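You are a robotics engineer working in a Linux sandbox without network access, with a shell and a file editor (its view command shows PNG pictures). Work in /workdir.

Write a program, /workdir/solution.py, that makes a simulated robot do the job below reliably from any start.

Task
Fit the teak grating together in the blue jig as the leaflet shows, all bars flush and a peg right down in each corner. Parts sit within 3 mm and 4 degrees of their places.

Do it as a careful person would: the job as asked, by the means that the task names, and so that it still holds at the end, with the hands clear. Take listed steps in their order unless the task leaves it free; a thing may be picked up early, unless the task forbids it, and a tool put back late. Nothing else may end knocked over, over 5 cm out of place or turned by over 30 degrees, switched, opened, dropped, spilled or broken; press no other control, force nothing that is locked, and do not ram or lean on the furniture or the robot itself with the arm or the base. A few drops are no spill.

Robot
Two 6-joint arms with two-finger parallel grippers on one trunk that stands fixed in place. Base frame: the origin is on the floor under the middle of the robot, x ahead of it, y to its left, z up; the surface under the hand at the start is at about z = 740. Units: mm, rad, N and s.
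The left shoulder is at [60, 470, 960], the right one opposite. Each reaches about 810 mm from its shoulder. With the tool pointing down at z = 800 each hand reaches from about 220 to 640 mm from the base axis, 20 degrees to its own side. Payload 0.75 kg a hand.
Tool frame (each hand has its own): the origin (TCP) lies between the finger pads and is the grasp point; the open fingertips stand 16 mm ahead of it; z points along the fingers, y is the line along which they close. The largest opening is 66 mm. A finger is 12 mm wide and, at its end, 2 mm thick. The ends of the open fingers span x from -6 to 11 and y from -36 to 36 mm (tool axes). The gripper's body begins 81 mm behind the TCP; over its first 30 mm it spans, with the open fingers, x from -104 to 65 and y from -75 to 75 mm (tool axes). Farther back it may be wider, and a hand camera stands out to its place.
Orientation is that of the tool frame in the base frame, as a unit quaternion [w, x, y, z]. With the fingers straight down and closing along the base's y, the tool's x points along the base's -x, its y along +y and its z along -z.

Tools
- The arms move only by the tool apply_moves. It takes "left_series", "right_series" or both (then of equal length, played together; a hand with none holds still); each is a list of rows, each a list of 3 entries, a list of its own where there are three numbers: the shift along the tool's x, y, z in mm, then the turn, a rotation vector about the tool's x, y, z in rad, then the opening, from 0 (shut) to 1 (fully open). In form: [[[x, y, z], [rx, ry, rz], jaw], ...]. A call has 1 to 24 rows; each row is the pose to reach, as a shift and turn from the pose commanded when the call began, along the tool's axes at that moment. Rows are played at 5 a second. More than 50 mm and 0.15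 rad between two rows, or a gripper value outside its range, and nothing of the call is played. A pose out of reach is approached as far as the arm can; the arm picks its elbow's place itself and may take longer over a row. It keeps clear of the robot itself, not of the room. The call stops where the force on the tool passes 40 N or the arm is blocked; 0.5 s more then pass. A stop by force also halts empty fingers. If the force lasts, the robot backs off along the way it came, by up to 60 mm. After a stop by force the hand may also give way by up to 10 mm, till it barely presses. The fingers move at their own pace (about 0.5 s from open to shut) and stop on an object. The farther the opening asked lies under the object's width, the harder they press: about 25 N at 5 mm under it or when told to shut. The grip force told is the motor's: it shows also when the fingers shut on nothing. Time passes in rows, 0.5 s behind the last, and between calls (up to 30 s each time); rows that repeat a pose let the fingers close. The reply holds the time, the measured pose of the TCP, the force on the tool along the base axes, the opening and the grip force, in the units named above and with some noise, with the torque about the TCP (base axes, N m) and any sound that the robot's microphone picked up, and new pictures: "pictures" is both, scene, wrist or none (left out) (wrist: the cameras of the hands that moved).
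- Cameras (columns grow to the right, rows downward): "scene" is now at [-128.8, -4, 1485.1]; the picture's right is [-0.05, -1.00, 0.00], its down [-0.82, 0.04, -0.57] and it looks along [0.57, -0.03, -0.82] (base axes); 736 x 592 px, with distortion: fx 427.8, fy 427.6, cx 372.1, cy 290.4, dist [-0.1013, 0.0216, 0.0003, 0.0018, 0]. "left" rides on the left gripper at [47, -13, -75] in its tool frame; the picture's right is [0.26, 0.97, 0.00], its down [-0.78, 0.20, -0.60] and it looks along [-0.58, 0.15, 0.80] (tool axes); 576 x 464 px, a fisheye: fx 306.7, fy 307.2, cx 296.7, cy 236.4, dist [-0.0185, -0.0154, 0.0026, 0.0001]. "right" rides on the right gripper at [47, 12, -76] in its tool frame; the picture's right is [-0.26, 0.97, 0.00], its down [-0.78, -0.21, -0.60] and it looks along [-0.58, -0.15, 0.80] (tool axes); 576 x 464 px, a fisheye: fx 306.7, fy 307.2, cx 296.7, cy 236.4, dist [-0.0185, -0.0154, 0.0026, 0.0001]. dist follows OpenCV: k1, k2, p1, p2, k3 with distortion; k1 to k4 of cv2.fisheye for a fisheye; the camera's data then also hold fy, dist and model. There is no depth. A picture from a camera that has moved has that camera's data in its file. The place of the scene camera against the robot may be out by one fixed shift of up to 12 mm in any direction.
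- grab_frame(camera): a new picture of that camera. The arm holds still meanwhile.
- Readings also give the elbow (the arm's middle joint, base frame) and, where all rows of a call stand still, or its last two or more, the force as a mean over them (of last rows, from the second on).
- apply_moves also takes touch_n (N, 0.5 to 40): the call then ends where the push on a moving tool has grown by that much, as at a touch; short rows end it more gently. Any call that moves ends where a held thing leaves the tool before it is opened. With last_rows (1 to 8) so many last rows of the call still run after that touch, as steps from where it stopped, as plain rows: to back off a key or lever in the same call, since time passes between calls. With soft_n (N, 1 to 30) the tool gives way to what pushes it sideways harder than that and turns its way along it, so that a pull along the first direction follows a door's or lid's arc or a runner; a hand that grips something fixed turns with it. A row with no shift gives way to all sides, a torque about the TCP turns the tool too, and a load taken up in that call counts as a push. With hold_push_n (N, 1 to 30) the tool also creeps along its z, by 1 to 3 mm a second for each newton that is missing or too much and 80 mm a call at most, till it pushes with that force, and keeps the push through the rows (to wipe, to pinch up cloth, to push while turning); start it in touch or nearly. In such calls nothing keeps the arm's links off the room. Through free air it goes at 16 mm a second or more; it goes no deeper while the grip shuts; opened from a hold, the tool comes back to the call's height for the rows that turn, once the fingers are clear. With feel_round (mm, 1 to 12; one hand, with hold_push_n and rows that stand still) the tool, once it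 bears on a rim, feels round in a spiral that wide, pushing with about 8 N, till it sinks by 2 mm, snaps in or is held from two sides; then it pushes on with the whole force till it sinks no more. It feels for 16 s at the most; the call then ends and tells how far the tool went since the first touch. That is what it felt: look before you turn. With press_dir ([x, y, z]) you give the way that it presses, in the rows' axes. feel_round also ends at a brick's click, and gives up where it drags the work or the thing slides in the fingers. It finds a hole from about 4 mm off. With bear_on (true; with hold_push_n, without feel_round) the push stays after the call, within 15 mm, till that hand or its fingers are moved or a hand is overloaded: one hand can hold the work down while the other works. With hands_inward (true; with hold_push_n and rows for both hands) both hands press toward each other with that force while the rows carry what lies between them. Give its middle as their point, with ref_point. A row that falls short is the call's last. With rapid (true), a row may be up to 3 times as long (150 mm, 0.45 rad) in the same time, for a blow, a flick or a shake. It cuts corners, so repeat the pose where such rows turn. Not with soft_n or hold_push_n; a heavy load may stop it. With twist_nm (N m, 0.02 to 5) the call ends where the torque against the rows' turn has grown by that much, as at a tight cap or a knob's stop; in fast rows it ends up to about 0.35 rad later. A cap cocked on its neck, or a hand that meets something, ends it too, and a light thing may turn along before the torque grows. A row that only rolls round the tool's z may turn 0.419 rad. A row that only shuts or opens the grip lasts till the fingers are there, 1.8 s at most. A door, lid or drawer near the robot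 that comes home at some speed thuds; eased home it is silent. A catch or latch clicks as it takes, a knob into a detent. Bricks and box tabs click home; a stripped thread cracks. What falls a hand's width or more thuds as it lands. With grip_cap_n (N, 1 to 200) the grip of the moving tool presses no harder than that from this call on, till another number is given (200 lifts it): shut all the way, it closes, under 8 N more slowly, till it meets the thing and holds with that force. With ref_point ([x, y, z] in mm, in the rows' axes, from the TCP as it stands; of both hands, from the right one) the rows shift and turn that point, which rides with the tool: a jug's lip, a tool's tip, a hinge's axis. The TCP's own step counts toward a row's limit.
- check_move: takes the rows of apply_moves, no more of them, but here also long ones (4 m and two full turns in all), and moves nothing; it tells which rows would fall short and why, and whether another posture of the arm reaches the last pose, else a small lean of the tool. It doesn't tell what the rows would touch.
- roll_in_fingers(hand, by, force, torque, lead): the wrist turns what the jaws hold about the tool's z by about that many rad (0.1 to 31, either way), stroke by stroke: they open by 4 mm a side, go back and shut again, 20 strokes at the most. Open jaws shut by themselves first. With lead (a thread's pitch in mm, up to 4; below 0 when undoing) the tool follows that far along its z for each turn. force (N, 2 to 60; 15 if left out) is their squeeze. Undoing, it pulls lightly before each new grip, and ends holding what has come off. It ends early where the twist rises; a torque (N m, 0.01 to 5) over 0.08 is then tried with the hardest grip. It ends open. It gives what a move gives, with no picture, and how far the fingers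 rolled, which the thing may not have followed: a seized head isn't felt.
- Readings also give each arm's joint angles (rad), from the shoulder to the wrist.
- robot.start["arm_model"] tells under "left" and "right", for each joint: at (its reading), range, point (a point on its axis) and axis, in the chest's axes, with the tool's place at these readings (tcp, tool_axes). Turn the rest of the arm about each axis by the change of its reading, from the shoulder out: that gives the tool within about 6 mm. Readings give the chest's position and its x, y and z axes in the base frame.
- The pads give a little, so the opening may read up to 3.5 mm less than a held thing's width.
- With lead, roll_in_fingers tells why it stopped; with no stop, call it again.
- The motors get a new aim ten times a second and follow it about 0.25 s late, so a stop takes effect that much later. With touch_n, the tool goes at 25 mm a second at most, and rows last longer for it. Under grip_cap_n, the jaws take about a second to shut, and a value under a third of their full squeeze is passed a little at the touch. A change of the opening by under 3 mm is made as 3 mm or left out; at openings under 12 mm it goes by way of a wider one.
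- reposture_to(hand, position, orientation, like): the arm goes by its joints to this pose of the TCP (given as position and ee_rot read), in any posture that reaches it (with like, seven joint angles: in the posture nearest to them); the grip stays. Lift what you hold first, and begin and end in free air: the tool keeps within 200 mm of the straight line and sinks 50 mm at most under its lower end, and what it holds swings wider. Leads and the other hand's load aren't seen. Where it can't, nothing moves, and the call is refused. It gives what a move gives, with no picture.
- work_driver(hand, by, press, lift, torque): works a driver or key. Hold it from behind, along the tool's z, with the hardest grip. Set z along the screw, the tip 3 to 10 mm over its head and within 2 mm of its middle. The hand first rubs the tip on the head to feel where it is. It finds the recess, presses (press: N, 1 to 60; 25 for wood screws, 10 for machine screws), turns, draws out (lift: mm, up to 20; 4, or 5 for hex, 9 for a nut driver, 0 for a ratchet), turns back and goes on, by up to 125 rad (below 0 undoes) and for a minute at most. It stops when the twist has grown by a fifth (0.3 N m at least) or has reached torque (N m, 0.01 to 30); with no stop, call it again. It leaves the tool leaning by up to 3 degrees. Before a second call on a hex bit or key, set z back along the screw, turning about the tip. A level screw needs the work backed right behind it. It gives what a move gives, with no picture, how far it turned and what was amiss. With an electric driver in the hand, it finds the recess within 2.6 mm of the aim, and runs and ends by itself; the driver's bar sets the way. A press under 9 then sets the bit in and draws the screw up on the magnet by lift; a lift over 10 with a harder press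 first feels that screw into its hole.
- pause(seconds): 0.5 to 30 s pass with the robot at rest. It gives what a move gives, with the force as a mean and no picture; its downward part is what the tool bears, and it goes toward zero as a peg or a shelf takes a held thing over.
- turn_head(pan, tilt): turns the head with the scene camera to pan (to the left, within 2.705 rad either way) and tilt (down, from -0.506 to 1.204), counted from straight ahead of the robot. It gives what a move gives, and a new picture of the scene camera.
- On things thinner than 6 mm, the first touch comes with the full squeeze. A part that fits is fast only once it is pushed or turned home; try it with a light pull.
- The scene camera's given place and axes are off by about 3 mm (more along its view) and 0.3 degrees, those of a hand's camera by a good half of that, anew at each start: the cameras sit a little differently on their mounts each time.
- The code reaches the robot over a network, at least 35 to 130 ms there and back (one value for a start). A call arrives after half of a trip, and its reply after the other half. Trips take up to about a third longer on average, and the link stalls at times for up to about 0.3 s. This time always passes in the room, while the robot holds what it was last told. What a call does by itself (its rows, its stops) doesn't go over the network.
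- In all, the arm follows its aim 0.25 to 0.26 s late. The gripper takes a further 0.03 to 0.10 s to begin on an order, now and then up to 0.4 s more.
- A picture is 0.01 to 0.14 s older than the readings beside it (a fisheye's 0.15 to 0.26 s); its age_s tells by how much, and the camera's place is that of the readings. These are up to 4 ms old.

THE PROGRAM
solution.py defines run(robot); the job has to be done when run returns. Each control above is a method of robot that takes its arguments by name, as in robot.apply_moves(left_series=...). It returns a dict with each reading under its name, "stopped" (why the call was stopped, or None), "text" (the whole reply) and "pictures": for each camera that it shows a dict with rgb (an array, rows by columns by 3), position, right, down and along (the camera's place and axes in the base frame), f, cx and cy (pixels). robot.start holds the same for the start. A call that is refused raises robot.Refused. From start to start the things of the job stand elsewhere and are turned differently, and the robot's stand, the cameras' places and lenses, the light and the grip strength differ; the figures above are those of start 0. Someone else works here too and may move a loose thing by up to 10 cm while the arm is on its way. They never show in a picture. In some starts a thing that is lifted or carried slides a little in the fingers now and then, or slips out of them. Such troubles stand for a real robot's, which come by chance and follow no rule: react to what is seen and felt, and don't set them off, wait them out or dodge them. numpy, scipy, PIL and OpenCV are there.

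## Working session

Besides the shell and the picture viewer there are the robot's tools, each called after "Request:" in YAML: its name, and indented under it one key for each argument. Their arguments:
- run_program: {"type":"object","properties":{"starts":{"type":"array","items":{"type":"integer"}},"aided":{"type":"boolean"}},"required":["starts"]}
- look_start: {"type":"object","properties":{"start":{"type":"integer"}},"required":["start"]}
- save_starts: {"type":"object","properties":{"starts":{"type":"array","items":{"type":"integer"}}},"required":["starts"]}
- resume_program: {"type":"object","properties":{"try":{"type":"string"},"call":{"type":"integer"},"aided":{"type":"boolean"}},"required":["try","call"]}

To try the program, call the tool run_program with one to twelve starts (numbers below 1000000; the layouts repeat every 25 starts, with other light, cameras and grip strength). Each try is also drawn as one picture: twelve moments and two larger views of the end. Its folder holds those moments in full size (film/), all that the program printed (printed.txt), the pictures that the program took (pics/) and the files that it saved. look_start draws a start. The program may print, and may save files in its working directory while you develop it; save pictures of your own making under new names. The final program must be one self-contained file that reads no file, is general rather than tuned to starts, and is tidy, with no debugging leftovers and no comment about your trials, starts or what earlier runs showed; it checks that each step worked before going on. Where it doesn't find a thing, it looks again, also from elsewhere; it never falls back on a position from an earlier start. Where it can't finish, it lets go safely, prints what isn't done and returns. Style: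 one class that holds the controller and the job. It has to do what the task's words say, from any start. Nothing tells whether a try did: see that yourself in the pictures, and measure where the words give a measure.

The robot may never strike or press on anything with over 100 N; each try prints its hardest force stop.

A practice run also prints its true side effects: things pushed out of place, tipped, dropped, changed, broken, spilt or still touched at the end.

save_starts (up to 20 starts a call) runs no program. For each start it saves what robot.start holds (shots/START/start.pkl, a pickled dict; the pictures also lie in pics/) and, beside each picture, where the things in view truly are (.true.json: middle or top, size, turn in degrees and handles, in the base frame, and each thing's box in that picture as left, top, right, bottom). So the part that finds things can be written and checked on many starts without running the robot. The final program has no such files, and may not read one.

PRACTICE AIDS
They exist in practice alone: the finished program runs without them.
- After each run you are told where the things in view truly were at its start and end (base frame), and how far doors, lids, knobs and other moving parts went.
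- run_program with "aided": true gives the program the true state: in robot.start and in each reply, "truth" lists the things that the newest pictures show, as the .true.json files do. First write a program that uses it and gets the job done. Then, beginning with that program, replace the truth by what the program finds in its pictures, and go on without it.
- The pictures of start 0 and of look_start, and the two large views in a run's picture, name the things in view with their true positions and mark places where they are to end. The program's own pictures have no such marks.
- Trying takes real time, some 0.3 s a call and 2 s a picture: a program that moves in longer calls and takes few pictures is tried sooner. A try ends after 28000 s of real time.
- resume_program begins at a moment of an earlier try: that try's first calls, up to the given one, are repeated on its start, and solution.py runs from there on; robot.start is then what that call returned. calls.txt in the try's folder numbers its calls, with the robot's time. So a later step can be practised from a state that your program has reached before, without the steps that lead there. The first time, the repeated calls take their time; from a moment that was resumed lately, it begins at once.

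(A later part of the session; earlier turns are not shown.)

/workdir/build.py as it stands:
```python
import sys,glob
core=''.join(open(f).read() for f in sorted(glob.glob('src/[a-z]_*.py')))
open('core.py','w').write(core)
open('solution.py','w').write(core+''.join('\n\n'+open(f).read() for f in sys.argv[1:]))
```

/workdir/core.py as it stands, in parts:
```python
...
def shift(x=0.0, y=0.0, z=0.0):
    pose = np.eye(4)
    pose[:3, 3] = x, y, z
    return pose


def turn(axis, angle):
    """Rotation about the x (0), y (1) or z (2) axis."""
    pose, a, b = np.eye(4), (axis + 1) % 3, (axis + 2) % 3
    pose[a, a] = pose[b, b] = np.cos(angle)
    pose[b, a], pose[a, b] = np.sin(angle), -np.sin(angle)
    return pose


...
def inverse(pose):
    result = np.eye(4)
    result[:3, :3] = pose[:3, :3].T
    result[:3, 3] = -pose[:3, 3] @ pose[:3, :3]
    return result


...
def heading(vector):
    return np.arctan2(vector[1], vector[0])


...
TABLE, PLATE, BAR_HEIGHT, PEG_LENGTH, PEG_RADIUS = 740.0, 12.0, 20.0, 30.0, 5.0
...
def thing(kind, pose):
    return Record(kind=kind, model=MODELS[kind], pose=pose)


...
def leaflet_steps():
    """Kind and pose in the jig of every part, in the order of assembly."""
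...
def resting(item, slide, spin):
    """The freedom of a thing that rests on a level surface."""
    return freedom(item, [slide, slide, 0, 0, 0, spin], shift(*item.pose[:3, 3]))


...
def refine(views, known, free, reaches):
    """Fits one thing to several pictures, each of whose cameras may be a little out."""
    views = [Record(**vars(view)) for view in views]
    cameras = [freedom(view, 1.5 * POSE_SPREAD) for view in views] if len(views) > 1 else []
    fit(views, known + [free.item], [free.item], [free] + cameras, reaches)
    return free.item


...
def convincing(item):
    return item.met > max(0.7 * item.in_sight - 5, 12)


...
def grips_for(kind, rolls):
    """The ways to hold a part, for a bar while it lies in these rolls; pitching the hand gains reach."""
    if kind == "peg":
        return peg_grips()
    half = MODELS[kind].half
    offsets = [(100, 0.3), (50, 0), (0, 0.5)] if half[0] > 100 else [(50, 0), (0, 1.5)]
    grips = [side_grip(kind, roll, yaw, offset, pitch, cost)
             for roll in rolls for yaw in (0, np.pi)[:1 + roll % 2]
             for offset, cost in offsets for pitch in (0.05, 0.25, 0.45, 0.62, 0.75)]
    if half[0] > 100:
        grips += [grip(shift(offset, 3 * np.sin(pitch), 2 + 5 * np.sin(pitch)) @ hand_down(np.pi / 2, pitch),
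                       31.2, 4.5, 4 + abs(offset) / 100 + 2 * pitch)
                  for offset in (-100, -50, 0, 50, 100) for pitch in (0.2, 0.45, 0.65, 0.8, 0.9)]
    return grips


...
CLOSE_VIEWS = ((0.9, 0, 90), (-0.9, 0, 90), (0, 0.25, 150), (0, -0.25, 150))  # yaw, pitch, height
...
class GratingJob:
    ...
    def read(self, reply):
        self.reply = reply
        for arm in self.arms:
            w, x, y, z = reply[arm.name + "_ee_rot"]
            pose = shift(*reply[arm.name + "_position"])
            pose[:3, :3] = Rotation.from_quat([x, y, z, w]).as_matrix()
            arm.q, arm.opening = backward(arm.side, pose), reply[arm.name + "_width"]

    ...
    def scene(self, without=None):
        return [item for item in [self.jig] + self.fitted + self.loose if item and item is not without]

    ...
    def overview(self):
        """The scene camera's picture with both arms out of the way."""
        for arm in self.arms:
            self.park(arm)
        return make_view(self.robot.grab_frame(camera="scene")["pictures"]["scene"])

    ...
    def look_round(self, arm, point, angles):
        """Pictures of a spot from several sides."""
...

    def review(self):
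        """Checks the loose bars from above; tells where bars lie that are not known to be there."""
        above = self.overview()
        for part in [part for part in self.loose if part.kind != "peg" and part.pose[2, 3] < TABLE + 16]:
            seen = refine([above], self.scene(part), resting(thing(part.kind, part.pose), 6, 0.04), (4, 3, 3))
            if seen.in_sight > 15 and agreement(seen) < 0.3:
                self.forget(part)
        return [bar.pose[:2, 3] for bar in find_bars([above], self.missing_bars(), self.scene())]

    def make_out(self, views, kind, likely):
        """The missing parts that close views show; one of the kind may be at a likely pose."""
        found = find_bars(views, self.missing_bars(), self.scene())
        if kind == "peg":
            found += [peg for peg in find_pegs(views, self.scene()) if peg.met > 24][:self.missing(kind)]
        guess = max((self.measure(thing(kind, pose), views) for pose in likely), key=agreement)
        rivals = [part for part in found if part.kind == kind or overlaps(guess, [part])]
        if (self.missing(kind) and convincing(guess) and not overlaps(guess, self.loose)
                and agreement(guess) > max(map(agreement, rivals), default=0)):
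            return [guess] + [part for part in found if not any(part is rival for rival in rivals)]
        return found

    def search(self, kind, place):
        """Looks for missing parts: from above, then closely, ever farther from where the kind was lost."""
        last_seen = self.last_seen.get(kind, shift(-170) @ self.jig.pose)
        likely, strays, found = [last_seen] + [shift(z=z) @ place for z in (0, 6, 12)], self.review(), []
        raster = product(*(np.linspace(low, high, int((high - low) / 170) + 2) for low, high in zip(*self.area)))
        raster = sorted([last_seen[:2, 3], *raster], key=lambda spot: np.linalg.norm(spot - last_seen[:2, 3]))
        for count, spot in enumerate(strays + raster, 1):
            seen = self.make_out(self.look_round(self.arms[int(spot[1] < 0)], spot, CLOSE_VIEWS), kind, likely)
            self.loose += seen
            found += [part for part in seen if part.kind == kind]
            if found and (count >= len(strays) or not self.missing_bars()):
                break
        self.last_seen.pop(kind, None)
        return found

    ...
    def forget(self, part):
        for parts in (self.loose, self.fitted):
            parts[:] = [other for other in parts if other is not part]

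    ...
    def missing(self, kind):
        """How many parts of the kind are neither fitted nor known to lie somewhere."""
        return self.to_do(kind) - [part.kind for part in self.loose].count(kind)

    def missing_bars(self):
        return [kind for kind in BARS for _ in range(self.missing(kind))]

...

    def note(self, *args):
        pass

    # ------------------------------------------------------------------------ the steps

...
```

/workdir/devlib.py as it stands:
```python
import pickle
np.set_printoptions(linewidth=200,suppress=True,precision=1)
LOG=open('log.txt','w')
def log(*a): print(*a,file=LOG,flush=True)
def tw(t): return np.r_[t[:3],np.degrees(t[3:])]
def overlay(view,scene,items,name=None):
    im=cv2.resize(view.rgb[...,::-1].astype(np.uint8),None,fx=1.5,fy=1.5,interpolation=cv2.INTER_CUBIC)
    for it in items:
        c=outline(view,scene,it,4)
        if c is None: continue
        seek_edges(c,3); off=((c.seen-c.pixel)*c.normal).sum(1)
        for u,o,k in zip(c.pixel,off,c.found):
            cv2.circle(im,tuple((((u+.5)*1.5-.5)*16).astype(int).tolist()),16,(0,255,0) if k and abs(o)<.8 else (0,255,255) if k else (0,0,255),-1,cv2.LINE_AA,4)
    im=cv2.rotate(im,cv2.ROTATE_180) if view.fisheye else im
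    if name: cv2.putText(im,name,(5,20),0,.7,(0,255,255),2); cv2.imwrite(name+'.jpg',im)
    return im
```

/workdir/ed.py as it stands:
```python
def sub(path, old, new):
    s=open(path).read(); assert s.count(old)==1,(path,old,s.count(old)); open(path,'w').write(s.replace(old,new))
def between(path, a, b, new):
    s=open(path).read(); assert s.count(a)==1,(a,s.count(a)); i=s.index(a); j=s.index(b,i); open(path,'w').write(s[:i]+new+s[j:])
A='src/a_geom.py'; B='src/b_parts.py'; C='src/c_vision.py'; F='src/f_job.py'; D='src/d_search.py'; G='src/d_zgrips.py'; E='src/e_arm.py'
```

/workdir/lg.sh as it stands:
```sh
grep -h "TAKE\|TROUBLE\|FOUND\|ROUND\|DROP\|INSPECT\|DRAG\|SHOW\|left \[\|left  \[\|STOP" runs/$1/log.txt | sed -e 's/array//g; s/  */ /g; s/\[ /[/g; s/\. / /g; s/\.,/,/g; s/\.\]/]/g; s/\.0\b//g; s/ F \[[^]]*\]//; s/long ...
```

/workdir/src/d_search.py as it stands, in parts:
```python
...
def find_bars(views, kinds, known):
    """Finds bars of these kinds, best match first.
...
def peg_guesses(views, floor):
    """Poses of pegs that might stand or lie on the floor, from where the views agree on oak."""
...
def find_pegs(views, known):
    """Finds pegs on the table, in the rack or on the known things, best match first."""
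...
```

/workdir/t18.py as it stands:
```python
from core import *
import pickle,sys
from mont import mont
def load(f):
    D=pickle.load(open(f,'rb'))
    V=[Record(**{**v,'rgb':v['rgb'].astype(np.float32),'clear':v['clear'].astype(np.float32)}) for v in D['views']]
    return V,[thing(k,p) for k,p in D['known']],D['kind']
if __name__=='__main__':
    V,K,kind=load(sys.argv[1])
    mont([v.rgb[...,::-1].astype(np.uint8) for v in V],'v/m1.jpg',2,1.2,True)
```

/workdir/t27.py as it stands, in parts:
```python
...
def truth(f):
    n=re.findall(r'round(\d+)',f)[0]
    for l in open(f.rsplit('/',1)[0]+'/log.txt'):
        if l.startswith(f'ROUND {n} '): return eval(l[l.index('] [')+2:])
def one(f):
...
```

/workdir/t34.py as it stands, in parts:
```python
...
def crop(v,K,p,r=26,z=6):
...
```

```bash
cd /workdir; python - <<'EOF'
from t34 import *
V,K,kind=load('runs/035_start82/round7.pkl')
print(inverse(K[0].pose)@np.r_[372.5,-23,745,1])
G=peg_guesses(V,TABLE); print([(g[:2,3].round().tolist(),round(np.degrees(heading(g[:2,2])))) for g in G if g[2,2]<.5])
p=find_pegs(V,K)[0]; print(p.pose[:3,3],np.degrees(heading(p.pose[:2,2])),p.met,p.in_sight); rows=[np.hstack([crop(v,K,p) for v in V])]
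for a in (35,40,45):
    q=thing('peg',shift(372.5,-23,745)@turn(2,np.radians(a))@turn(1,np.pi/2)); refine(V,K,resting(q,2.5,.25),(5,3,3)); print(q.pose[:3,3],np.degrees(heading(q.pose[:2,2])),q.met,q.in_sight)
rows.append(np.hstack([crop(v,K,q) for v in V]))
q=thing('peg',shift(372.5,-23,745)@turn(2,np.radians(43))@turn(1,np.pi/2));rows.append(np.hstack([crop(v,K,q) for v in V]))
cv2.imwrite('v/m1.jpg',np.vstack(rows))
EOF
```

```text
[-12.28 204.3    5.     1.  ]
[([373.0, -24.0], 50), ([373.0, -23.0], 40), ([372.0, -24.0], 60), ([373.0, -26.0], 30), ([269.0, -307.0], 100), ([457.0, 73.0], 40), ([457.0, 73.0], 50), ([370.0, -26.0], 70), ([438.0, 220.0], 90), ([269.0, -309.0], 110), ([439.0, 219.0], 60), ([372.0, -26.0], 20)]
[370.94 -26.07 745.  ] 45.109405827004935 62 97
[373.61 -23.75 745.  ] 42.39209140378846 83 87
[373.46 -23.69 745.  ] 43.21340637721208 85 89
[373.46 -23.68 745.  ] 43.33121792872289 85 89
```

View /workdir/v/m1.jpg

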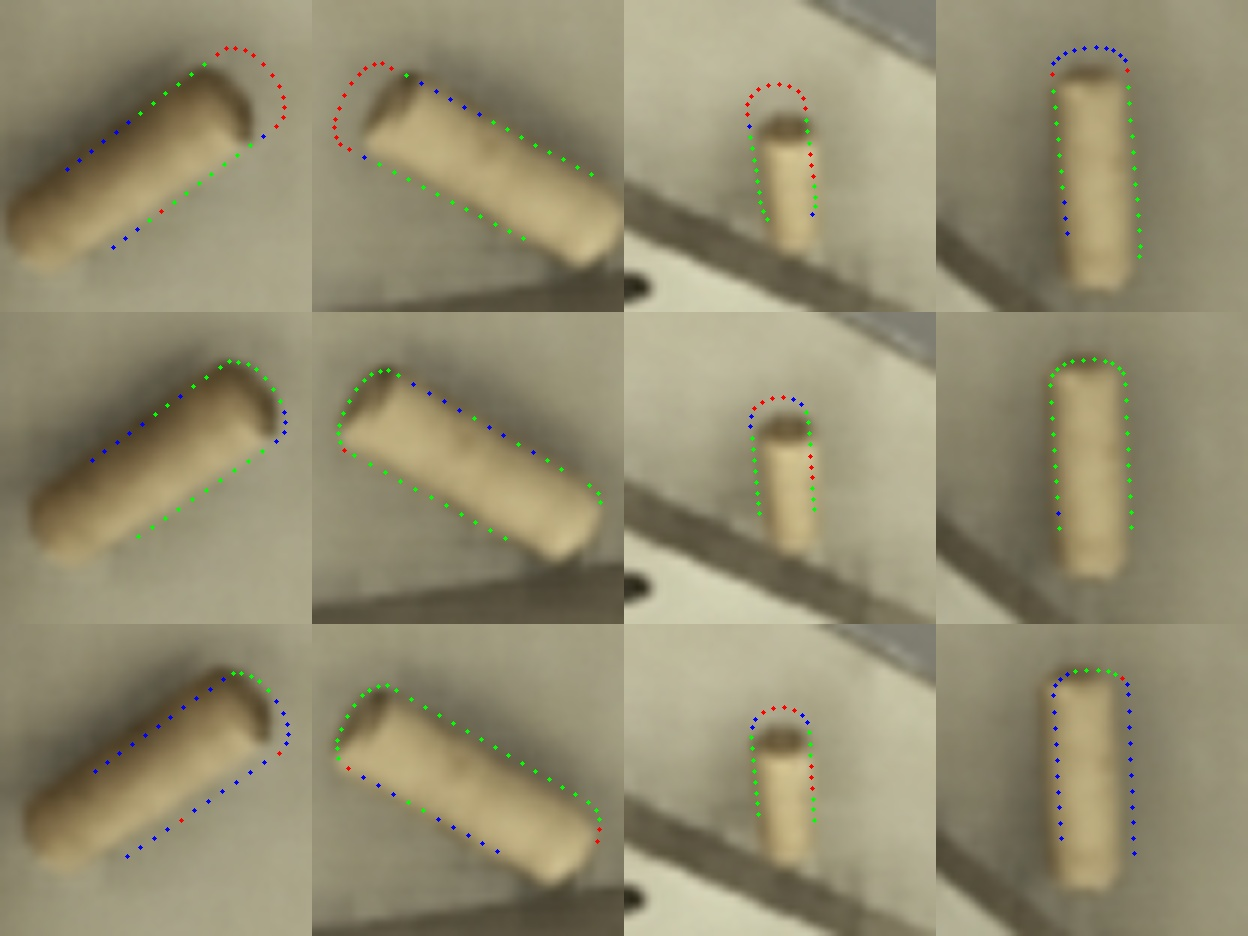

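```bash
cd /workdir; python - <<'EOF'
from ed import *
between(F,'''    def review(self):''','''        if kind == "peg":
            found += [peg''','''    def forget_unseen(self, views, parts):
        """Forgets those of the parts that the views do not show where they were."""
        for part in parts:
            seen = refine(views, self.scene(part), resting(thing(part.kind, part.pose), 6, 0.04), (5, 3, 3))
            if seen.met < 0.4 * seen.in_sight - 6:
                self.forget(part)

    def review(self):
        """Checks the loose bars from above; tells where bars lie that are not known to be there."""
        above = [self.overview()]
        self.forget_unseen(above, [part for part in self.loose if part.kind != "peg" and part.pose[2, 3] < TABLE + 16])
        return [bar.pose[:2, 3] for bar in find_bars(above, self.missing_bars(), self.scene())]

    def make_out(self, spot, kind, likely):
        """The missing parts that close views of the spot show; one of the kind may be at a likely pose."""
        views = self.look_round(self.arms[int(spot[1] < 0)], spot, CLOSE_VIEWS)
        if not views:
            return []
        self.forget_unseen(views, [part for part in self.loose if np.linalg.norm(part.pose[:2, 3] - spot) < 150])
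        found = find_bars(views, self.missing_bars(), self.scene())
''')
sub(F,'''self.make_out(self.look_round(self.arms[int(spot[1] < 0)], spot, CLOSE_VIEWS), kind, likely)''','''self.make_out(spot, kind, likely)''')
sub(F,'''if peg.met > 24][:self.missing(kind)]''','''if convincing(peg) and peg.met > 24][:self.missing(kind)]''')
EOF
python build.py; cat > t36.py <<'EOF'
from t18 import *
import re,glob,time,multiprocessing as mp
cv2.setNumThreads(1)
def one(f):
    V,K,kind=load(f); n=re.findall(r'round(\d+)',f)[0]
    l=[l for l in open(f.rsplit('/',1)[0]+'/log.txt') if l.startswith(f'ROUND {n} ')][0]; spot=np.array(l[l.index('[')+1:l.index(']')].split(),float)
    steps=[K[0].pose@p for _,p in leaflet_steps()]; out=[]
    for p in K[1:]:
        if not any(np.allclose(p.pose,s) for s in steps) and np.linalg.norm(p.pose[:2,3]-spot)<150:
            s=refine(V,[k for k in K if k is not p],resting(thing(p.kind,p.pose),6,.04),(5,3,3)); out.append((p.kind,s.met,s.in_sight,f))
    return out
if __name__=='__main__':
    fs=sorted(glob.glob('runs/03[345]*/round*.pkl'))
    fs=[f for f in fs if not re.search(r'034_start78/round[1-9].\.|034_start80/round(1[3-9]|2[0-9])|034_start81/round(1[1-9]|2[0-9])|035_start82/round(9|1[0-9]|2[0-9])',f)]
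    with mp.Pool(2) as p: R=sum(p.map(one,fs),[])
    R.sort(key=lambda r:r[1]/(r[2]+1)); print(len(R))
    for r in [r for r in R if r[2]>8][:22]: print(r, 'FORGET' if r[1]<.4*r[2]-6 else '')
EOF
python t36.py
```

```text
148
('peg', 0, 126, 'runs/034_start80/round3.pkl') FORGET
('peg', 0, 76, 'runs/034_start80/round8.pkl') FORGET
('peg', 3, 131, 'runs/034_start80/round6.pkl') FORGET
('peg', 5, 118, 'runs/034_start80/round4.pkl') FORGET
('peg', 6, 122, 'runs/034_start81/round5.pkl') FORGET
('peg', 3, 40, 'runs/035_start82/round4.pkl') FORGET
('peg', 11, 114, 'runs/034_start81/round3.pkl') FORGET
('peg', 13, 108, 'runs/034_start78/round4.pkl') FORGET
('peg', 13, 96, 'runs/034_start81/round3.pkl') FORGET
('peg', 11, 68, 'runs/034_start81/round5.pkl') FORGET
('peg', 25, 126, 'runs/035_start82/round8.pkl') FORGET
('peg', 27, 126, 'runs/035_start82/round6.pkl') FORGET
('peg', 28, 125, 'runs/035_start82/round7.pkl') FORGET
('peg', 25, 110, 'runs/035_start82/round5.pkl') FORGET
('long bearer', 366, 1215, 'runs/034_start85/round4.pkl') FORGET
('long bearer', 292, 949, 'runs/034_start85/round5.pkl') FORGET
('peg', 33, 100, 'runs/034_start81/round6.pkl') FORGET
('long bearer', 387, 1127, 'runs/034_start85/round3.pkl') FORGET
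('long bearer', 452, 1262, 'runs/034_start85/round2.pkl') FORGET
('peg', 11, 16, 'runs/034_start79/round5.pkl') 
('peg', 68, 103, 'runs/035_start82/round2.pkl') 
('peg', 39, 56, 'runs/034_start76/round19.pkl') 
```

```bash
cd /workdir; for r in 034_start80:3 034_start81:3 034_start78:4 035_start82:4 035_start82:3; do grep -B3 "^ROUND ${r#*:} " runs/${r%:*}/log.txt >/dev/null; grep "^DROP\|^ROUND" runs/${r%:*}/log.txt | grep -B1 "^ROUND ${r#*:} " | cut -c1-150 | tr '\n' ' '; echo; done
```

```text
DROP place [358.9  -1.  803.6] ROUND 3 [358.9  -1. ] [([353.0, 2.0, 762.0], -114.0, 0)] 
DROP place [313.8  48.3 804.6] ROUND 3 [313.8  48.3] [([326.0, 50.0, 757.0], 87.0, 25)] 
DROP place [418.1 -65.3 795.6] ROUND 4 [418.1 -65.3] [([380.0, -64.0, 750.0], -90.0, 180)] 
DROP place [495.1  11.4 793.6] ROUND 4 [495.1  11.4] [([468.0, 15.0, 775.0], -172.0, 57)] 
DROP lift 0.6 [496.2  -7.5 823. ] ROUND 3 [496.2  -7.5] [([521.0, 10.0, 767.0], -90.0, 177)] 
```

```bash
cd /workdir; cp -r src src_036.bak; cat > build.py <<'EOF'
import sys,glob,re
core=''.join(open(f).read() for f in sorted(glob.glob('src/[a-z]_*.py')))
open('core.py','w').write(core)
if len(sys.argv)==1:
    core=re.sub(r' *self\.note\(.*\n','',core).replace('    def note(self, *args):\n        pass\n\n','')
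open('solution.py','w').write(core+''.join('\n\n'+open(f).read() for f in sys.argv[1:]))
EOF
python build.py devlib.py devrun.py
```

```text
(no output)
```

Request:
run_program:
  starts: [126,127,128,129,130,131,135,136]

```text
start 126: the program ran to its end; ended at 1173 s after 422 calls; force stops 0; side effects: none; picture: runs/036_start126/film.png
truly, at the start (base frame, mm): long frame rail middle [448.0, 233.0, 750.0], turned 1.0 degrees; long bearer middle [495.0, 97.0, 750.0], turned 4.0 degrees; long bearer middle [525.0, 356.0, 750.0], turned 32.0 degrees; long frame rail middle [445.0, 177.0, 750.0], turned -2.0 degrees; short frame rail middle [379.0, -463.0, 750.0], turned -96.0 degrees; cross slat middle [277.0, -472.0, 750.0], turned -80.0 degrees; cross slat middle [464.0, -442.0, 750.0], turned 75.0 degrees; cross slat middle [626.0, -448.0, 750.0], turned -88.0 degrees; cross slat middle [577.0, -469.0, 750.0], turned 85.0 degrees; short frame rail middle [685.0, -346.0, 750.0], turned 97.0 degrees; oak peg middle [283.0, 28.0, 755.0], turned 175.0 degrees; oak peg middle [334.0, -57.0, 745.0], turned -90.0 degrees; oak peg middle [258.0, -52.0, 755.0], turned 150.0 degrees; oak peg middle [324.0, -239.0, 755.0], turned -44.0 degrees
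truly, at the end (base frame, mm): long frame rail middle [546.0, -110.0, 762.0], turned 90.0 degrees; long bearer middle [490.0, -110.0, 762.0], turned -90.0 degrees; long bearer middle [440.0, -110.0, 762.0], turned -90.0 degrees; long frame rail middle [384.0, -110.0, 762.0], turned -90.0 degrees; short frame rail middle [464.0, 21.0, 762.0], turned 180.0 degrees; cross slat middle [465.0, -185.0, 762.0], turned 180.0 degrees; cross slat middle [465.0, -35.0, 762.0], turned 0.0 degrees; cross slat middle [465.0, -135.0, 762.0], turned 0.0 degrees; cross slat middle [465.0, -85.0, 762.0], turned 0.0 degrees; short frame rail middle [464.0, -241.0, 762.0], turned 0.0 degrees; oak peg middle [383.0, -240.0, 767.0], turned -155.0 degrees; oak peg middle [383.0, 22.0, 767.0], turned -136.0 degrees; oak peg middle [545.0, -241.0, 767.0], turned 7.0 degrees
Part 1: it is not where it was
The grating is together.
legs 17 seats 16 troubles 1 fitted 14

start 127: the program ran to its end; ended at 1265 s after 482 calls; force stops 0; side effects: none; picture: runs/036_start127/film.png
truly, at the start (base frame, mm): long frame rail middle [584.0, 338.0, 750.0], turned -5.0 degrees; long bearer middle [527.0, 207.0, 750.0], turned -5.0 degrees; long bearer middle [581.0, 469.0, 750.0], turned -13.0 degrees; long frame rail middle [550.0, 280.0, 750.0], turned 0.0 degrees; short frame rail middle [438.0, -300.0, 750.0], turned -89.0 degrees; cross slat middle [377.0, -147.0, 750.0], turned 94.0 degrees; cross slat middle [520.0, -304.0, 750.0], turned 84.0 degrees; cross slat middle [375.0, -439.0, 750.0], turned 88.0 degrees; cross slat middle [718.0, -204.0, 750.0], turned 105.0 degrees; short frame rail middle [602.0, -357.0, 750.0], turned -102.0 degrees; oak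 peg middle [434.0, 115.0, 755.0], turned -166.0 degrees; oak peg middle [371.0, -4.0, 755.0], turned -138.0 degrees; oak peg middle [430.0, -117.0, 755.0], turned -39.0 degrees; oak peg middle [415.0, -174.0, 755.0], turned -52.0 degrees
truly, at the end (base frame, mm): long frame rail middle [646.0, -10.0, 762.0], turned -90.0 degrees; long bearer middle [540.0, -10.0, 762.0], turned -90.0 degrees; long bearer middle [590.0, -10.0, 762.0], turned -90.0 degrees; long frame rail middle [484.0, -10.0, 762.0], turned -90.0 degrees; short frame rail middle [564.0, -141.0, 762.0], turned 180.0 degrees; cross slat middle [565.0, 65.0, 762.0], turned -180.0 degrees; cross slat middle [565.0, 15.0, 762.0], turned 0.0 degrees; cross slat middle [565.0, -35.0, 762.0], turned 0.0 degrees; cross slat middle [565.0, -85.0, 762.0], turned 0.0 degrees; short frame rail middle [564.0, 121.0, 762.0], turned 0.0 degrees; oak peg middle [483.0, 121.0, 767.0], turned -171.0 degrees; oak peg middle [646.0, 121.0, 767.0], turned -77.0 degrees; oak peg middle [646.0, -141.0, 767.0], turned -99.0 degrees
Part 10: no grip could take it, so it was slid aside
Part 10: no grip could take it, so it was slid aside
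The grating is together.
legs 16 seats 22 troubles 0 fitted 14

start 128: the program ran to its end; ended at 1158 s after 442 calls; force stops 0; side effects: none; picture: runs/036_start128/film.png
truly, at the start (base frame, mm): long frame rail middle [457.0, 453.0, 750.0], turned 1.0 degrees; long bearer middle [546.0, 146.0, 750.0], turned -1.0 degrees; long bearer middle [511.0, 350.0, 750.0], turned 5.0 degrees; long frame rail middle [566.0, 265.0, 750.0], turned -174.0 degrees; short frame rail middle [389.0, -354.0, 750.0], turned -87.0 degrees; cross slat middle [314.0, -240.0, 750.0], turned 87.0 degrees; cross slat middle [460.0, -419.0, 750.0], turned -100.0 degrees; cross slat middle [573.0, -408.0, 750.0], turned -76.0 degrees; cross slat middle [569.0, -267.0, 750.0], turned 177.0 degrees; short frame rail middle [709.0, -373.0, 750.0], turned -91.0 degrees; oak peg middle [359.0, 120.0, 755.0], turned -103.0 degrees; oak peg middle [331.0, 118.0, 755.0], turned -148.0 degrees; oak peg middle [306.0, -83.0, 755.0], turned 89.0 degrees; oak peg middle [384.0, -128.0, 755.0], turned 78.0 degrees
truly, at the end (base frame, mm): long frame rail middle [434.0, -60.0, 762.0], turned -90.0 degrees; long bearer middle [540.0, -60.0, 762.0], turned -90.0 degrees; long bearer middle [490.0, -60.0, 762.0], turned -90.0 degrees; long frame rail middle [596.0, -60.0, 762.0], turned 90.0 degrees; short frame rail middle [515.0, 71.0, 762.0], turned 0.0 degrees; cross slat middle [515.0, -135.0, 762.0], turned -180.0 degrees; cross slat middle [515.0, -85.0, 762.0], turned -180.0 degrees; cross slat middle [515.0, 15.0, 762.0], turned 0.0 degrees; cross slat middle [515.0, -35.0, 762.0], turned -180.0 degrees; short frame rail middle [515.0, -191.0, 762.0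], turned 180.0 degrees; oak peg middle [434.0, -191.0, 767.0], turned -87.0 degrees; oak peg middle [434.0, 71.0, 767.0], turned -129.0 degrees; oak peg middle [596.0, 71.0, 767.0], turned 103.0 degrees; oak peg middle [595.0, -191.0, 767.0], turned 63.0 degrees
Part 3: the fingers did not shut on it
The grating is together.
legs 17 seats 18 troubles 1 fitted 14

start 129: the program ran to its end; ended at 1136 s after 428 calls; force stops 0; side effects: none; picture: runs/036_start129/film.png
truly, at the start (base frame, mm): long frame rail middle [681.0, 466.0, 750.0], turned 162.0 degrees; long bearer middle [549.0, 215.0, 750.0], turned -1.0 degrees; long bearer middle [591.0, 176.0, 750.0], turned 178.0 degrees; long frame rail middle [510.0, 276.0, 750.0], turned -4.0 degrees; short frame rail middle [452.0, -360.0, 750.0], turned -88.0 degrees; cross slat middle [401.0, -241.0, 750.0], turned -88.0 degrees; cross slat middle [522.0, -313.0, 750.0], turned -85.0 degrees; cross slat middle [743.0, -321.0, 750.0], turned -87.0 degrees; cross slat middle [641.0, -387.0, 750.0], turned -98.0 degrees; short frame rail middle [579.0, -415.0, 750.0], turned -85.0 degrees; oak peg middle [372.0, 129.0, 755.0], turned -129.0 degrees; oak peg middle [444.0, 9.0, 755.0], turned 6.0 degrees; oak peg middle [358.0, 43.0, 755.0], turned -168.0 degrees; oak peg middle [369.0, -15.0, 755.0], turned 159.0 degrees
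truly, at the end (base frame, mm): long frame rail middle [646.0, -10.0, 762.0], turned 90.0 degrees; long bearer middle [540.0, -10.0, 762.0], turned -90.0 degrees; long bearer middle [590.0, -10.0, 762.0], turned 90.0 degrees; long frame rail middle [484.0, -10.0, 762.0], turned -90.0 degrees; short frame rail middle [565.0, -141.0, 762.0], turned -180.0 degrees; cross slat middle [565.0, 65.0, 762.0], turned 0.0 degrees; cross slat middle [565.0, 15.0, 762.0], turned -180.0 degrees; cross slat middle [565.0, -85.0, 762.0], turned -180.0 degrees; cross slat middle [565.0, -35.0, 762.0], turned 180.0 degrees; short frame rail middle [564.0, 121.0, 762.0], turned 180.0 degrees; oak peg middle [646.0, -141.0, 767.0], turned -158.0 degrees; oak peg middle [645.0, 121.0, 767.0], turned 50.0 degrees; oak peg middle [483.0, 121.0, 767.0], turned -152.0 degrees
Part 10: no grip could take it, so it was slid aside
The grating is together.
legs 16 seats 18 troubles 0 fitted 14

start 130: the program ran to its end; ended at 1272 s after 487 calls; force stops 0; side effects: none; picture: runs/036_start130/film.png
truly, at the start (base frame, mm): long frame rail middle [506.0, 384.0, 750.0], turned 0.0 degrees; long bearer middle [568.0, 249.0, 750.0], turned -169.0 degrees; long bearer middle [554.0, 474.0, 750.0], turned -19.0 degrees; long frame rail middle [499.0, 327.0, 750.0], turned 0.0 degrees; short frame rail middle [398.0, -297.0, 750.0], turned -93.0 degrees; cross slat middle [343.0, -243.0, 750.0], turned -95.0 degrees; cross slat middle [457.0, -261.0, 750.0], turned -90.0 degrees; cross slat middle [555.0, -371.0, 750.0], turned -73.0 degrees; cross slat middle [580.0, -228.0, 750.0], turned 8.0 degrees; short frame rail middle [654.0, -391.0, 750.0], turned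 -81.0 degrees; oak peg middle [358.0, 149.0, 755.0], turned 42.0 degrees; oak peg middle [328.0, 78.0, 755.0], turned 13.0 degrees; oak peg middle [304.0, 127.0, 755.0], turned 162.0 degrees; oak peg middle [375.0, -33.0, 755.0], turned 128.0 degrees
truly, at the end (base frame, mm): long frame rail middle [434.0, 40.0, 762.0], turned -90.0 degrees; long bearer middle [540.0, 40.0, 762.0], turned 90.0 degrees; long bearer middle [490.0, 40.0, 762.0], turned -90.0 degrees; long frame rail middle [596.0, 40.0, 762.0], turned 90.0 degrees; short frame rail middle [515.0, 171.0, 762.0], turned 0.0 degrees; cross slat middle [515.0, 65.0, 762.0], turned 0.0 degrees; cross slat middle [515.0, 15.0, 762.0], turned -180.0 degrees; cross slat middle [515.0, -35.0, 762.0], turned 0.0 degrees; cross slat middle [515.0, 115.0, 762.0], turned -180.0 degrees; short frame rail middle [515.0, -91.0, 762.0], turned -180.0 degrees; oak peg middle [595.0, 171.0, 767.0], turned 57.0 degrees; oak peg middle [434.0, -91.0, 767.0], turned 2.0 degrees; oak peg middle [595.0, -91.0, 767.0], turned 114.0 degrees; oak peg middle [433.0, 171.0, 767.0], turned 146.0 degrees
Part 8: it slipped out of the fingers
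Part 9: it slipped out of the fingers
The grating is together.
legs 19 seats 19 troubles 2 fitted 14

start 131: the program ran to its end; ended at 1065 s after 416 calls; force stops 0; side effects: none; picture: runs/036_start131/film.png
truly, at the start (base frame, mm): long frame rail middle [457.0, 444.0, 750.0], turned 0.0 degrees; long bearer middle [503.0, 305.0, 750.0], turned 5.0 degrees; long bearer middle [519.0, 540.0, 750.0], turned -11.0 degrees; long frame rail middle [470.0, 371.0, 750.0], turned -2.0 degrees; short frame rail middle [360.0, -343.0, 750.0], turned -130.0 degrees; cross slat middle [260.0, -81.0, 750.0], turned -88.0 degrees; cross slat middle [533.0, -215.0, 750.0], turned -95.0 degrees; cross slat middle [480.0, -251.0, 750.0], turned -95.0 degrees; cross slat middle [592.0, -259.0, 750.0], turned -101.0 degrees; short frame rail middle [667.0, -315.0, 750.0], turned -93.0 degrees; oak peg middle [318.0, 260.0, 755.0], turned 162.0 degrees; oak peg middle [268.0, 222.0, 755.0], turned -133.0 degrees; oak peg middle [317.0, 73.0, 755.0], turned 11.0 degrees; oak peg middle [343.0, 18.0, 755.0], turned -15.0 degrees
truly, at the end (base frame, mm): long frame rail middle [384.0, 90.0, 762.0], turned -90.0 degrees; long bearer middle [440.0, 90.0, 762.0], turned -90.0 degrees; long bearer middle [490.0, 90.0, 762.0], turned -90.0 degrees; long frame rail middle [546.0, 90.0, 762.0], turned -90.0 degrees; short frame rail middle [465.0, 221.0, 762.0], turned 180.0 degrees; cross slat middle [465.0, 165.0, 762.0], turned 0.0 degrees; cross slat middle [465.0, 115.0, 762.0], turned 0.0 degrees; cross slat middle [465.0, 15.0, 762.0], turned 180.0 degrees; cross slat middle [465.0, 65.0, 762.0], turned 180.0 degrees; short frame rail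 middle [465.0, -41.0, 762.0], turned 180.0 degrees; oak peg middle [384.0, 221.0, 767.0], turned 50.0 degrees; oak peg middle [384.0, -41.0, 767.0], turned -49.0 degrees; oak peg middle [546.0, -42.0, 767.0], turned -5.0 degrees; oak peg middle [546.0, 221.0, 767.0], turned 13.0 degrees
The grating is together.
legs 16 seats 17 troubles 0 fitted 14

start 135: the program ran to its end; ended at 1363 s after 479 calls; force stops 0; side effects: none; picture: runs/036_start135/film.png
truly, at the start (base frame, mm): long frame rail middle [421.0, 243.0, 750.0], turned 3.0 degrees; long bearer middle [503.0, 105.0, 750.0], turned -4.0 degrees; long bearer middle [494.0, 323.0, 750.0], turned -12.0 degrees; long frame rail middle [459.0, 177.0, 750.0], turned 1.0 degrees; short frame rail middle [353.0, -532.0, 750.0], turned -87.0 degrees; cross slat middle [286.0, -445.0, 750.0], turned -90.0 degrees; cross slat middle [454.0, -490.0, 750.0], turned 88.0 degrees; cross slat middle [432.0, -342.0, 750.0], turned -167.0 degrees; cross slat middle [704.0, -355.0, 750.0], turned 19.0 degrees; short frame rail middle [583.0, -474.0, 750.0], turned 20.0 degrees; oak peg middle [266.0, -9.0, 755.0], turned 108.0 degrees; oak peg middle [271.0, -70.0, 755.0], turned 41.0 degrees; oak peg middle [321.0, -80.0, 755.0], turned 22.0 degrees; oak peg middle [327.0, -176.0, 745.0], turned -90.0 degrees
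truly, at the end (base frame, mm): long frame rail middle [384.0, -110.0, 762.0], turned 90.0 degrees; long bearer middle [490.0, -110.0, 762.0], turned -90.0 degrees; long bearer middle [440.0, -110.0, 762.0], turned -90.0 degrees; long frame rail middle [546.0, -110.0, 762.0], turned -90.0 degrees; short frame rail middle [464.0, -241.0, 762.0], turned -180.0 degrees; cross slat middle [465.0, -185.0, 762.0], turned 0.0 degrees; cross slat middle [465.0, -135.0, 762.0], turned -180.0 degrees; cross slat middle [465.0, -35.0, 762.0], turned -180.0 degrees; cross slat middle [465.0, -85.0, 762.0], turned 0.0 degrees; short frame rail middle [464.0, 20.0, 762.0], turned 0.0 degrees; oak peg middle [383.0, 21.0, 767.0], turned 37.0 degrees; oak peg middle [545.0, -242.0, 767.0], turned -51.0 degrees; oak peg middle [383.0, -241.0, 767.0], turned 92.0 degrees
Part 2: it slipped out of the fingers
Part 8: it slipped out of the fingers
Part 10: it slipped out of the fingers
The grating is together.
legs 19 seats 17 troubles 3 fitted 14

start 136: the program ran to its end; ended at 1190 s after 461 calls; force stops 0; side effects: none; picture: runs/036_start136/film.png
truly, at the start (base frame, mm): long frame rail middle [529.0, 426.0, 750.0], turned 3.0 degrees; long bearer middle [470.0, 147.0, 750.0], turned -175.0 degrees; long bearer middle [514.0, 314.0, 750.0], turned -25.0 degrees; long frame rail middle [457.0, 205.0, 750.0], turned 0.0 degrees; short frame rail middle [361.0, -374.0, 750.0], turned -98.0 degrees; cross slat middle [299.0, -352.0, 750.0], turned -91.0 degrees; cross slat middle [429.0, -367.0, 750.0], turned -93.0 degrees; cross slat middle [513.0, -496.0, 750.0], turned -76.0 degrees; cross slat middle [724.0, -441.0, 750.0], turned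 -85.0 degrees; short frame rail middle [591.0, -339.0, 750.0], turned -89.0 degrees; oak peg middle [368.0, 12.0, 755.0], turned 133.0 degrees; oak peg middle [296.0, -103.0, 755.0], turned -49.0 degrees; oak peg middle [391.0, -124.0, 755.0], turned 44.0 degrees; oak peg middle [328.0, -228.0, 755.0], turned 87.0 degrees
truly, at the end (base frame, mm): long frame rail middle [596.0, -60.0, 762.0], turned -90.0 degrees; long bearer middle [540.0, -60.0, 762.0], turned 90.0 degrees; long bearer middle [490.0, -60.0, 762.0], turned -90.0 degrees; long frame rail middle [434.0, -60.0, 762.0], turned 90.0 degrees; short frame rail middle [515.0, -191.0, 762.0], turned 180.0 degrees; cross slat middle [515.0, -85.0, 762.0], turned 0.0 degrees; cross slat middle [515.0, -35.0, 762.0], turned -180.0 degrees; cross slat middle [515.0, 15.0, 762.0], turned 0.0 degrees; cross slat middle [515.0, -135.0, 762.0], turned 0.0 degrees; short frame rail middle [514.0, 71.0, 762.0], turned 0.0 degrees; oak peg middle [596.0, -191.0, 767.0], turned 110.0 degrees; oak peg middle [433.0, 71.0, 767.0], turned -16.0 degrees; oak peg middle [596.0, 72.0, 767.0], turned 59.0 degrees; oak peg middle [434.0, -191.0, 767.0], turned 131.0 degrees
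Part 6: it is not where it was
The grating is together.
legs 17 seats 21 troubles 1 fitted 14
```

```bash
cd /workdir && python build.py && grep -n "note\|log(" solution.py | head; wc -l solution.py; awk 'length>120' solution.py | wc -l; python -c "import solution"; sed -n 1,200p solution.py
```

```text
165:# log(red / green) and log(blue / green) of each material
319:    logs = np.log(rgb + 6)
402:    likeness = np.einsum("nsk,nk->ns", np.log(colours + 6), contour.weights)
524:        rise = np.log((shades[:, 5:-1] + 10) / (shades[:, 1:-5] + 10))
1769 solution.py
1
"""Fits the teak grating together in its jig.

Every part is found by fitting a model of its outline to the pictures. The arms are first
calibrated against the jig; each part is then picked, measured in the hand, steered over its
place, lowered, and checked before the next one is fetched.
Units are mm and rad; poses are 4 x 4 matrices in the base frame.
"""
from itertools import product
from types import SimpleNamespace as Record

import cv2
import numpy as np
from scipy.spatial.transform import Rotation

# ---------------------------------------------------------------------------- poses


def shift(x=0.0, y=0.0, z=0.0):
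    pose = np.eye(4)
    pose[:3, 3] = x, y, z
    return pose


def turn(axis, angle):
    """Rotation about the x (0), y (1) or z (2) axis."""
    pose, a, b = np.eye(4), (axis + 1) % 3, (axis + 2) % 3
    pose[a, a] = pose[b, b] = np.cos(angle)
    pose[b, a], pose[a, b] = np.sin(angle), -np.sin(angle)
    return pose


def from_twist(twist):
    """Pose from a shift followed by a rotation vector."""
    pose = shift(*twist[:3])
    pose[:3, :3] = cv2.Rodrigues(np.array(twist[3:], float))[0]
    return pose


def to_twist(pose):
    return np.r_[pose[:3, 3], Rotation.from_matrix(pose[:3, :3]).as_rotvec()]


def inverse(pose):
    result = np.eye(4)
    result[:3, :3] = pose[:3, :3].T
    result[:3, 3] = -pose[:3, 3] @ pose[:3, :3]
    return result


def carry(pose, points):
    return points @ pose[:3, :3].T + pose[:3, 3]


def difference(pose, reference):
    """Shift and turn, along the base axes, that take the reference to the pose."""
    rotation = Rotation.from_matrix(pose[:3, :3] @ reference[:3, :3].T)
    return np.r_[pose[:3, 3] - reference[:3, 3], rotation.as_rotvec()]


def heading(vector):
    return np.arctan2(vector[1], vector[0])


def unit(vectors):
    return vectors / np.maximum(np.linalg.norm(vectors, axis=-1, keepdims=True), 1e-9)


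def hand_down(yaw, pitch=0.0, lean=0.0):
    """Fingers down, hand camera looking along yaw, the fingers pitched forward."""
    return turn(2, yaw) @ turn(0, lean) @ turn(1, np.pi - pitch)


# ---------------------------------------------------------------------------- the arms

UPPER_ARM, ELBOW_OFFSET, FOREARM, HAND = 300.0, 60.0, 300.0, 199.8
JOINT_LOW = np.array([-3.0, -1.7, 0.36, -3.0, 0.12, -3.02])
JOINT_HIGH = np.array([3.0, 1.215, 2.9, 3.0, 2.17, 3.02])
CAMERA_MOUNT = {"left": (47.1, -12.55, -74.95, -0.5433, -0.4186, 1.2640),
                "right": (47.25, 12.65, -74.75, -0.4478, -0.5822, 1.7592)}
FULL_OPENING, FINGER_TIP = 66.0, 17.6
# Errors of an arm: joint offsets, sag of three joints, place of its base, place of its tool.
CALIBRATION_SPREAD = np.r_[[0.04] * 6, [0.015] * 3, [7.0] * 3, [0.006] * 3, [0.6] * 3, [0.003] * 3]


def shoulder(side):
    """side is 1 for the left arm and -1 for the right one."""
    return np.array([60.0, 470.0 * side, 960.0])


def forward(side, q):
    """Tool pose at the six joint angles."""
    pose = shift(*shoulder(side)) @ turn(2, -side * q[0]) @ turn(1, q[1])
    pose = pose @ shift(ELBOW_OFFSET, 0, UPPER_ARM) @ turn(1, q[2]) @ shift(z=FOREARM)
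    return pose @ turn(2, -side * q[3]) @ turn(1, q[4]) @ turn(2, -side * q[5]) @ shift(z=HAND)


def backward(side, pose):
    """Joint angles for a tool pose. Beyond reach the elbow angle falls below its limit."""
    wrist = pose[:3, 3] - HAND * pose[:3, 2] - shoulder(side)
    upper, skew = np.hypot(UPPER_ARM, ELBOW_OFFSET), np.arctan2(ELBOW_OFFSET, UPPER_ARM)
    cosine = (wrist @ wrist - upper ** 2 - FOREARM ** 2) / (2 * upper * FOREARM)
    bend = np.arccos(np.clip(cosine, -1, 1))
    slope = np.arctan2(np.hypot(wrist[0], wrist[1]), wrist[2])
    lift = slope - np.arctan2(FOREARM * np.sin(bend), upper + FOREARM * np.cos(bend)) - skew
    rest = (turn(2, heading(wrist)) @ turn(1, lift + bend + skew))[:3, :3].T @ pose[:3, :3]
    return np.array([-side * heading(wrist), lift, bend + skew, -side * heading(rest[:, 2]),
                     np.arccos(np.clip(rest[2, 2], -1, 1)),
                     -side * np.arctan2(rest[2, 1], -rest[2, 0])])


def gravity_loads(q):
    """The load of the arm's weight on shoulder, elbow and wrist, each about 1 at its most."""
    upper, fore = np.sin(q[1] + 0.2), np.sin(q[1] + q[2])
    hand = np.sin(q[1] + q[2] + q[4] * np.cos(q[3]))
    return np.array([0.55 * upper + 0.35 * fore + 0.1 * hand, 0.75 * fore + 0.25 * hand, hand])


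def joint_errors(q, errors):
    """How far the true joint angles lie from their readings."""
    sag = errors[6:9] * gravity_loads(q)
    return errors[:6] + [0, sag[0], sag[1], 0, sag[2], 0]


def friction_lag(q):
    """Command less reading of each joint while it moves in the negative and positive sense."""
    upper, elbow, _ = gravity_loads(q)
    return np.array([[-2, -4 - 50 * upper, -4 - 6 * elbow, -4, -6, -4],
                     [2, 2 - 11 * upper, 1, 4, 4, 4]]) / 1000


def resting_lag(q):
    """The command less reading that leaves the joints where they are."""
    return friction_lag(q).mean(0)


def base_error(side, errors):
    return shift(*shoulder(side)) @ from_twist(errors[9:15]) @ shift(*-shoulder(side))


def true_forward(side, q, errors):
    return (base_error(side, errors) @ forward(side, q + joint_errors(q, errors))
            @ from_twist(errors[15:]))


def true_backward(side, pose, errors):
    q = backward(side, inverse(base_error(side, errors)) @ pose @ inverse(from_twist(errors[15:])))
    return q - joint_errors(q - joint_errors(q, errors), errors)


def slack(q):
    """Distance of the joints from their nearest limit."""
    return min((q - JOINT_LOW).min(), (JOINT_HIGH - q).min())


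def jacobian(function, x, step=1e-5):
    """Derivative of a pose-valued function."""
    here = function(x)
    return np.array([difference(function(x + d), here) for d in step * np.eye(len(x))]).T / step


# ---------------------------------------------------------------------------- the parts

TABLE, PLATE, BAR_HEIGHT, PEG_LENGTH, PEG_RADIUS = 740.0, 12.0, 20.0, 30.0, 5.0
PALE, BLUE, TEAK, OAK = range(4)
# log(red / green) and log(blue / green) of each material
CHROMA = np.array([[0.06, -0.21], [-0.26, 0.28], [0.45, -0.36], [0.2, -0.42]])
SHADE = 0.6  # log of how much brighter a top is than a side


def solid(rings):
    """Edges of a convex solid through stacked rings of corners, with their faces' normals."""
    corners, n, top = np.concatenate(rings).astype(float), len(rings[0]), len(rings) - 1
    faces = [list(range(n))[::-1], list(range(top * n, top * n + n))]
    faces += [[k + i, k + (i + 1) % n, k + n + (i + 1) % n, k + n + i]
              for k in range(0, top * n, n) for i in range(n)]
    sides = {}
    for face in faces:
        a, b, c, d = corners[face[:4]]
        for edge in zip(face, face[1:] + face[:1]):
            sides.setdefault(tuple(sorted(edge)), []).append(unit(np.cross(c - a, d - b)))
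    return corners[np.array(list(sides))], np.array(list(sides.values()))


def block(centre, half, bottom, top, chamfer=(0.0, 0.0)):
    def ring(z, inset):
        return [[*(np.add(centre, np.subtract(half, inset) * corner)), z]
                for corner in ((-1, -1), (1, -1), (1, 1), (-1, 1))]
    return solid([ring(bottom, 0), ring(top - max(*chamfer, 0.5), 0), ring(top, chamfer)])


def model(solids, materials, axes=np.eye(3)):
    """A part made of solids; each is also bounded by slabs along the axes, for ray casting."""
    spans = [edges.reshape(-1, 3) @ axes.T for edges, _ in solids]
    return Record(edges=np.concatenate([edges for edges, _ in solids]),
                  normals=np.concatenate([normals for _, normals in solids]),
                  edge_material=np.repeat(materials, [len(edges) for edges, _ in solids]),
                  materials=np.array(materials), axes=axes,
                  slabs=np.array([[span.min(0), span.max(0)] for span in spans]))
```

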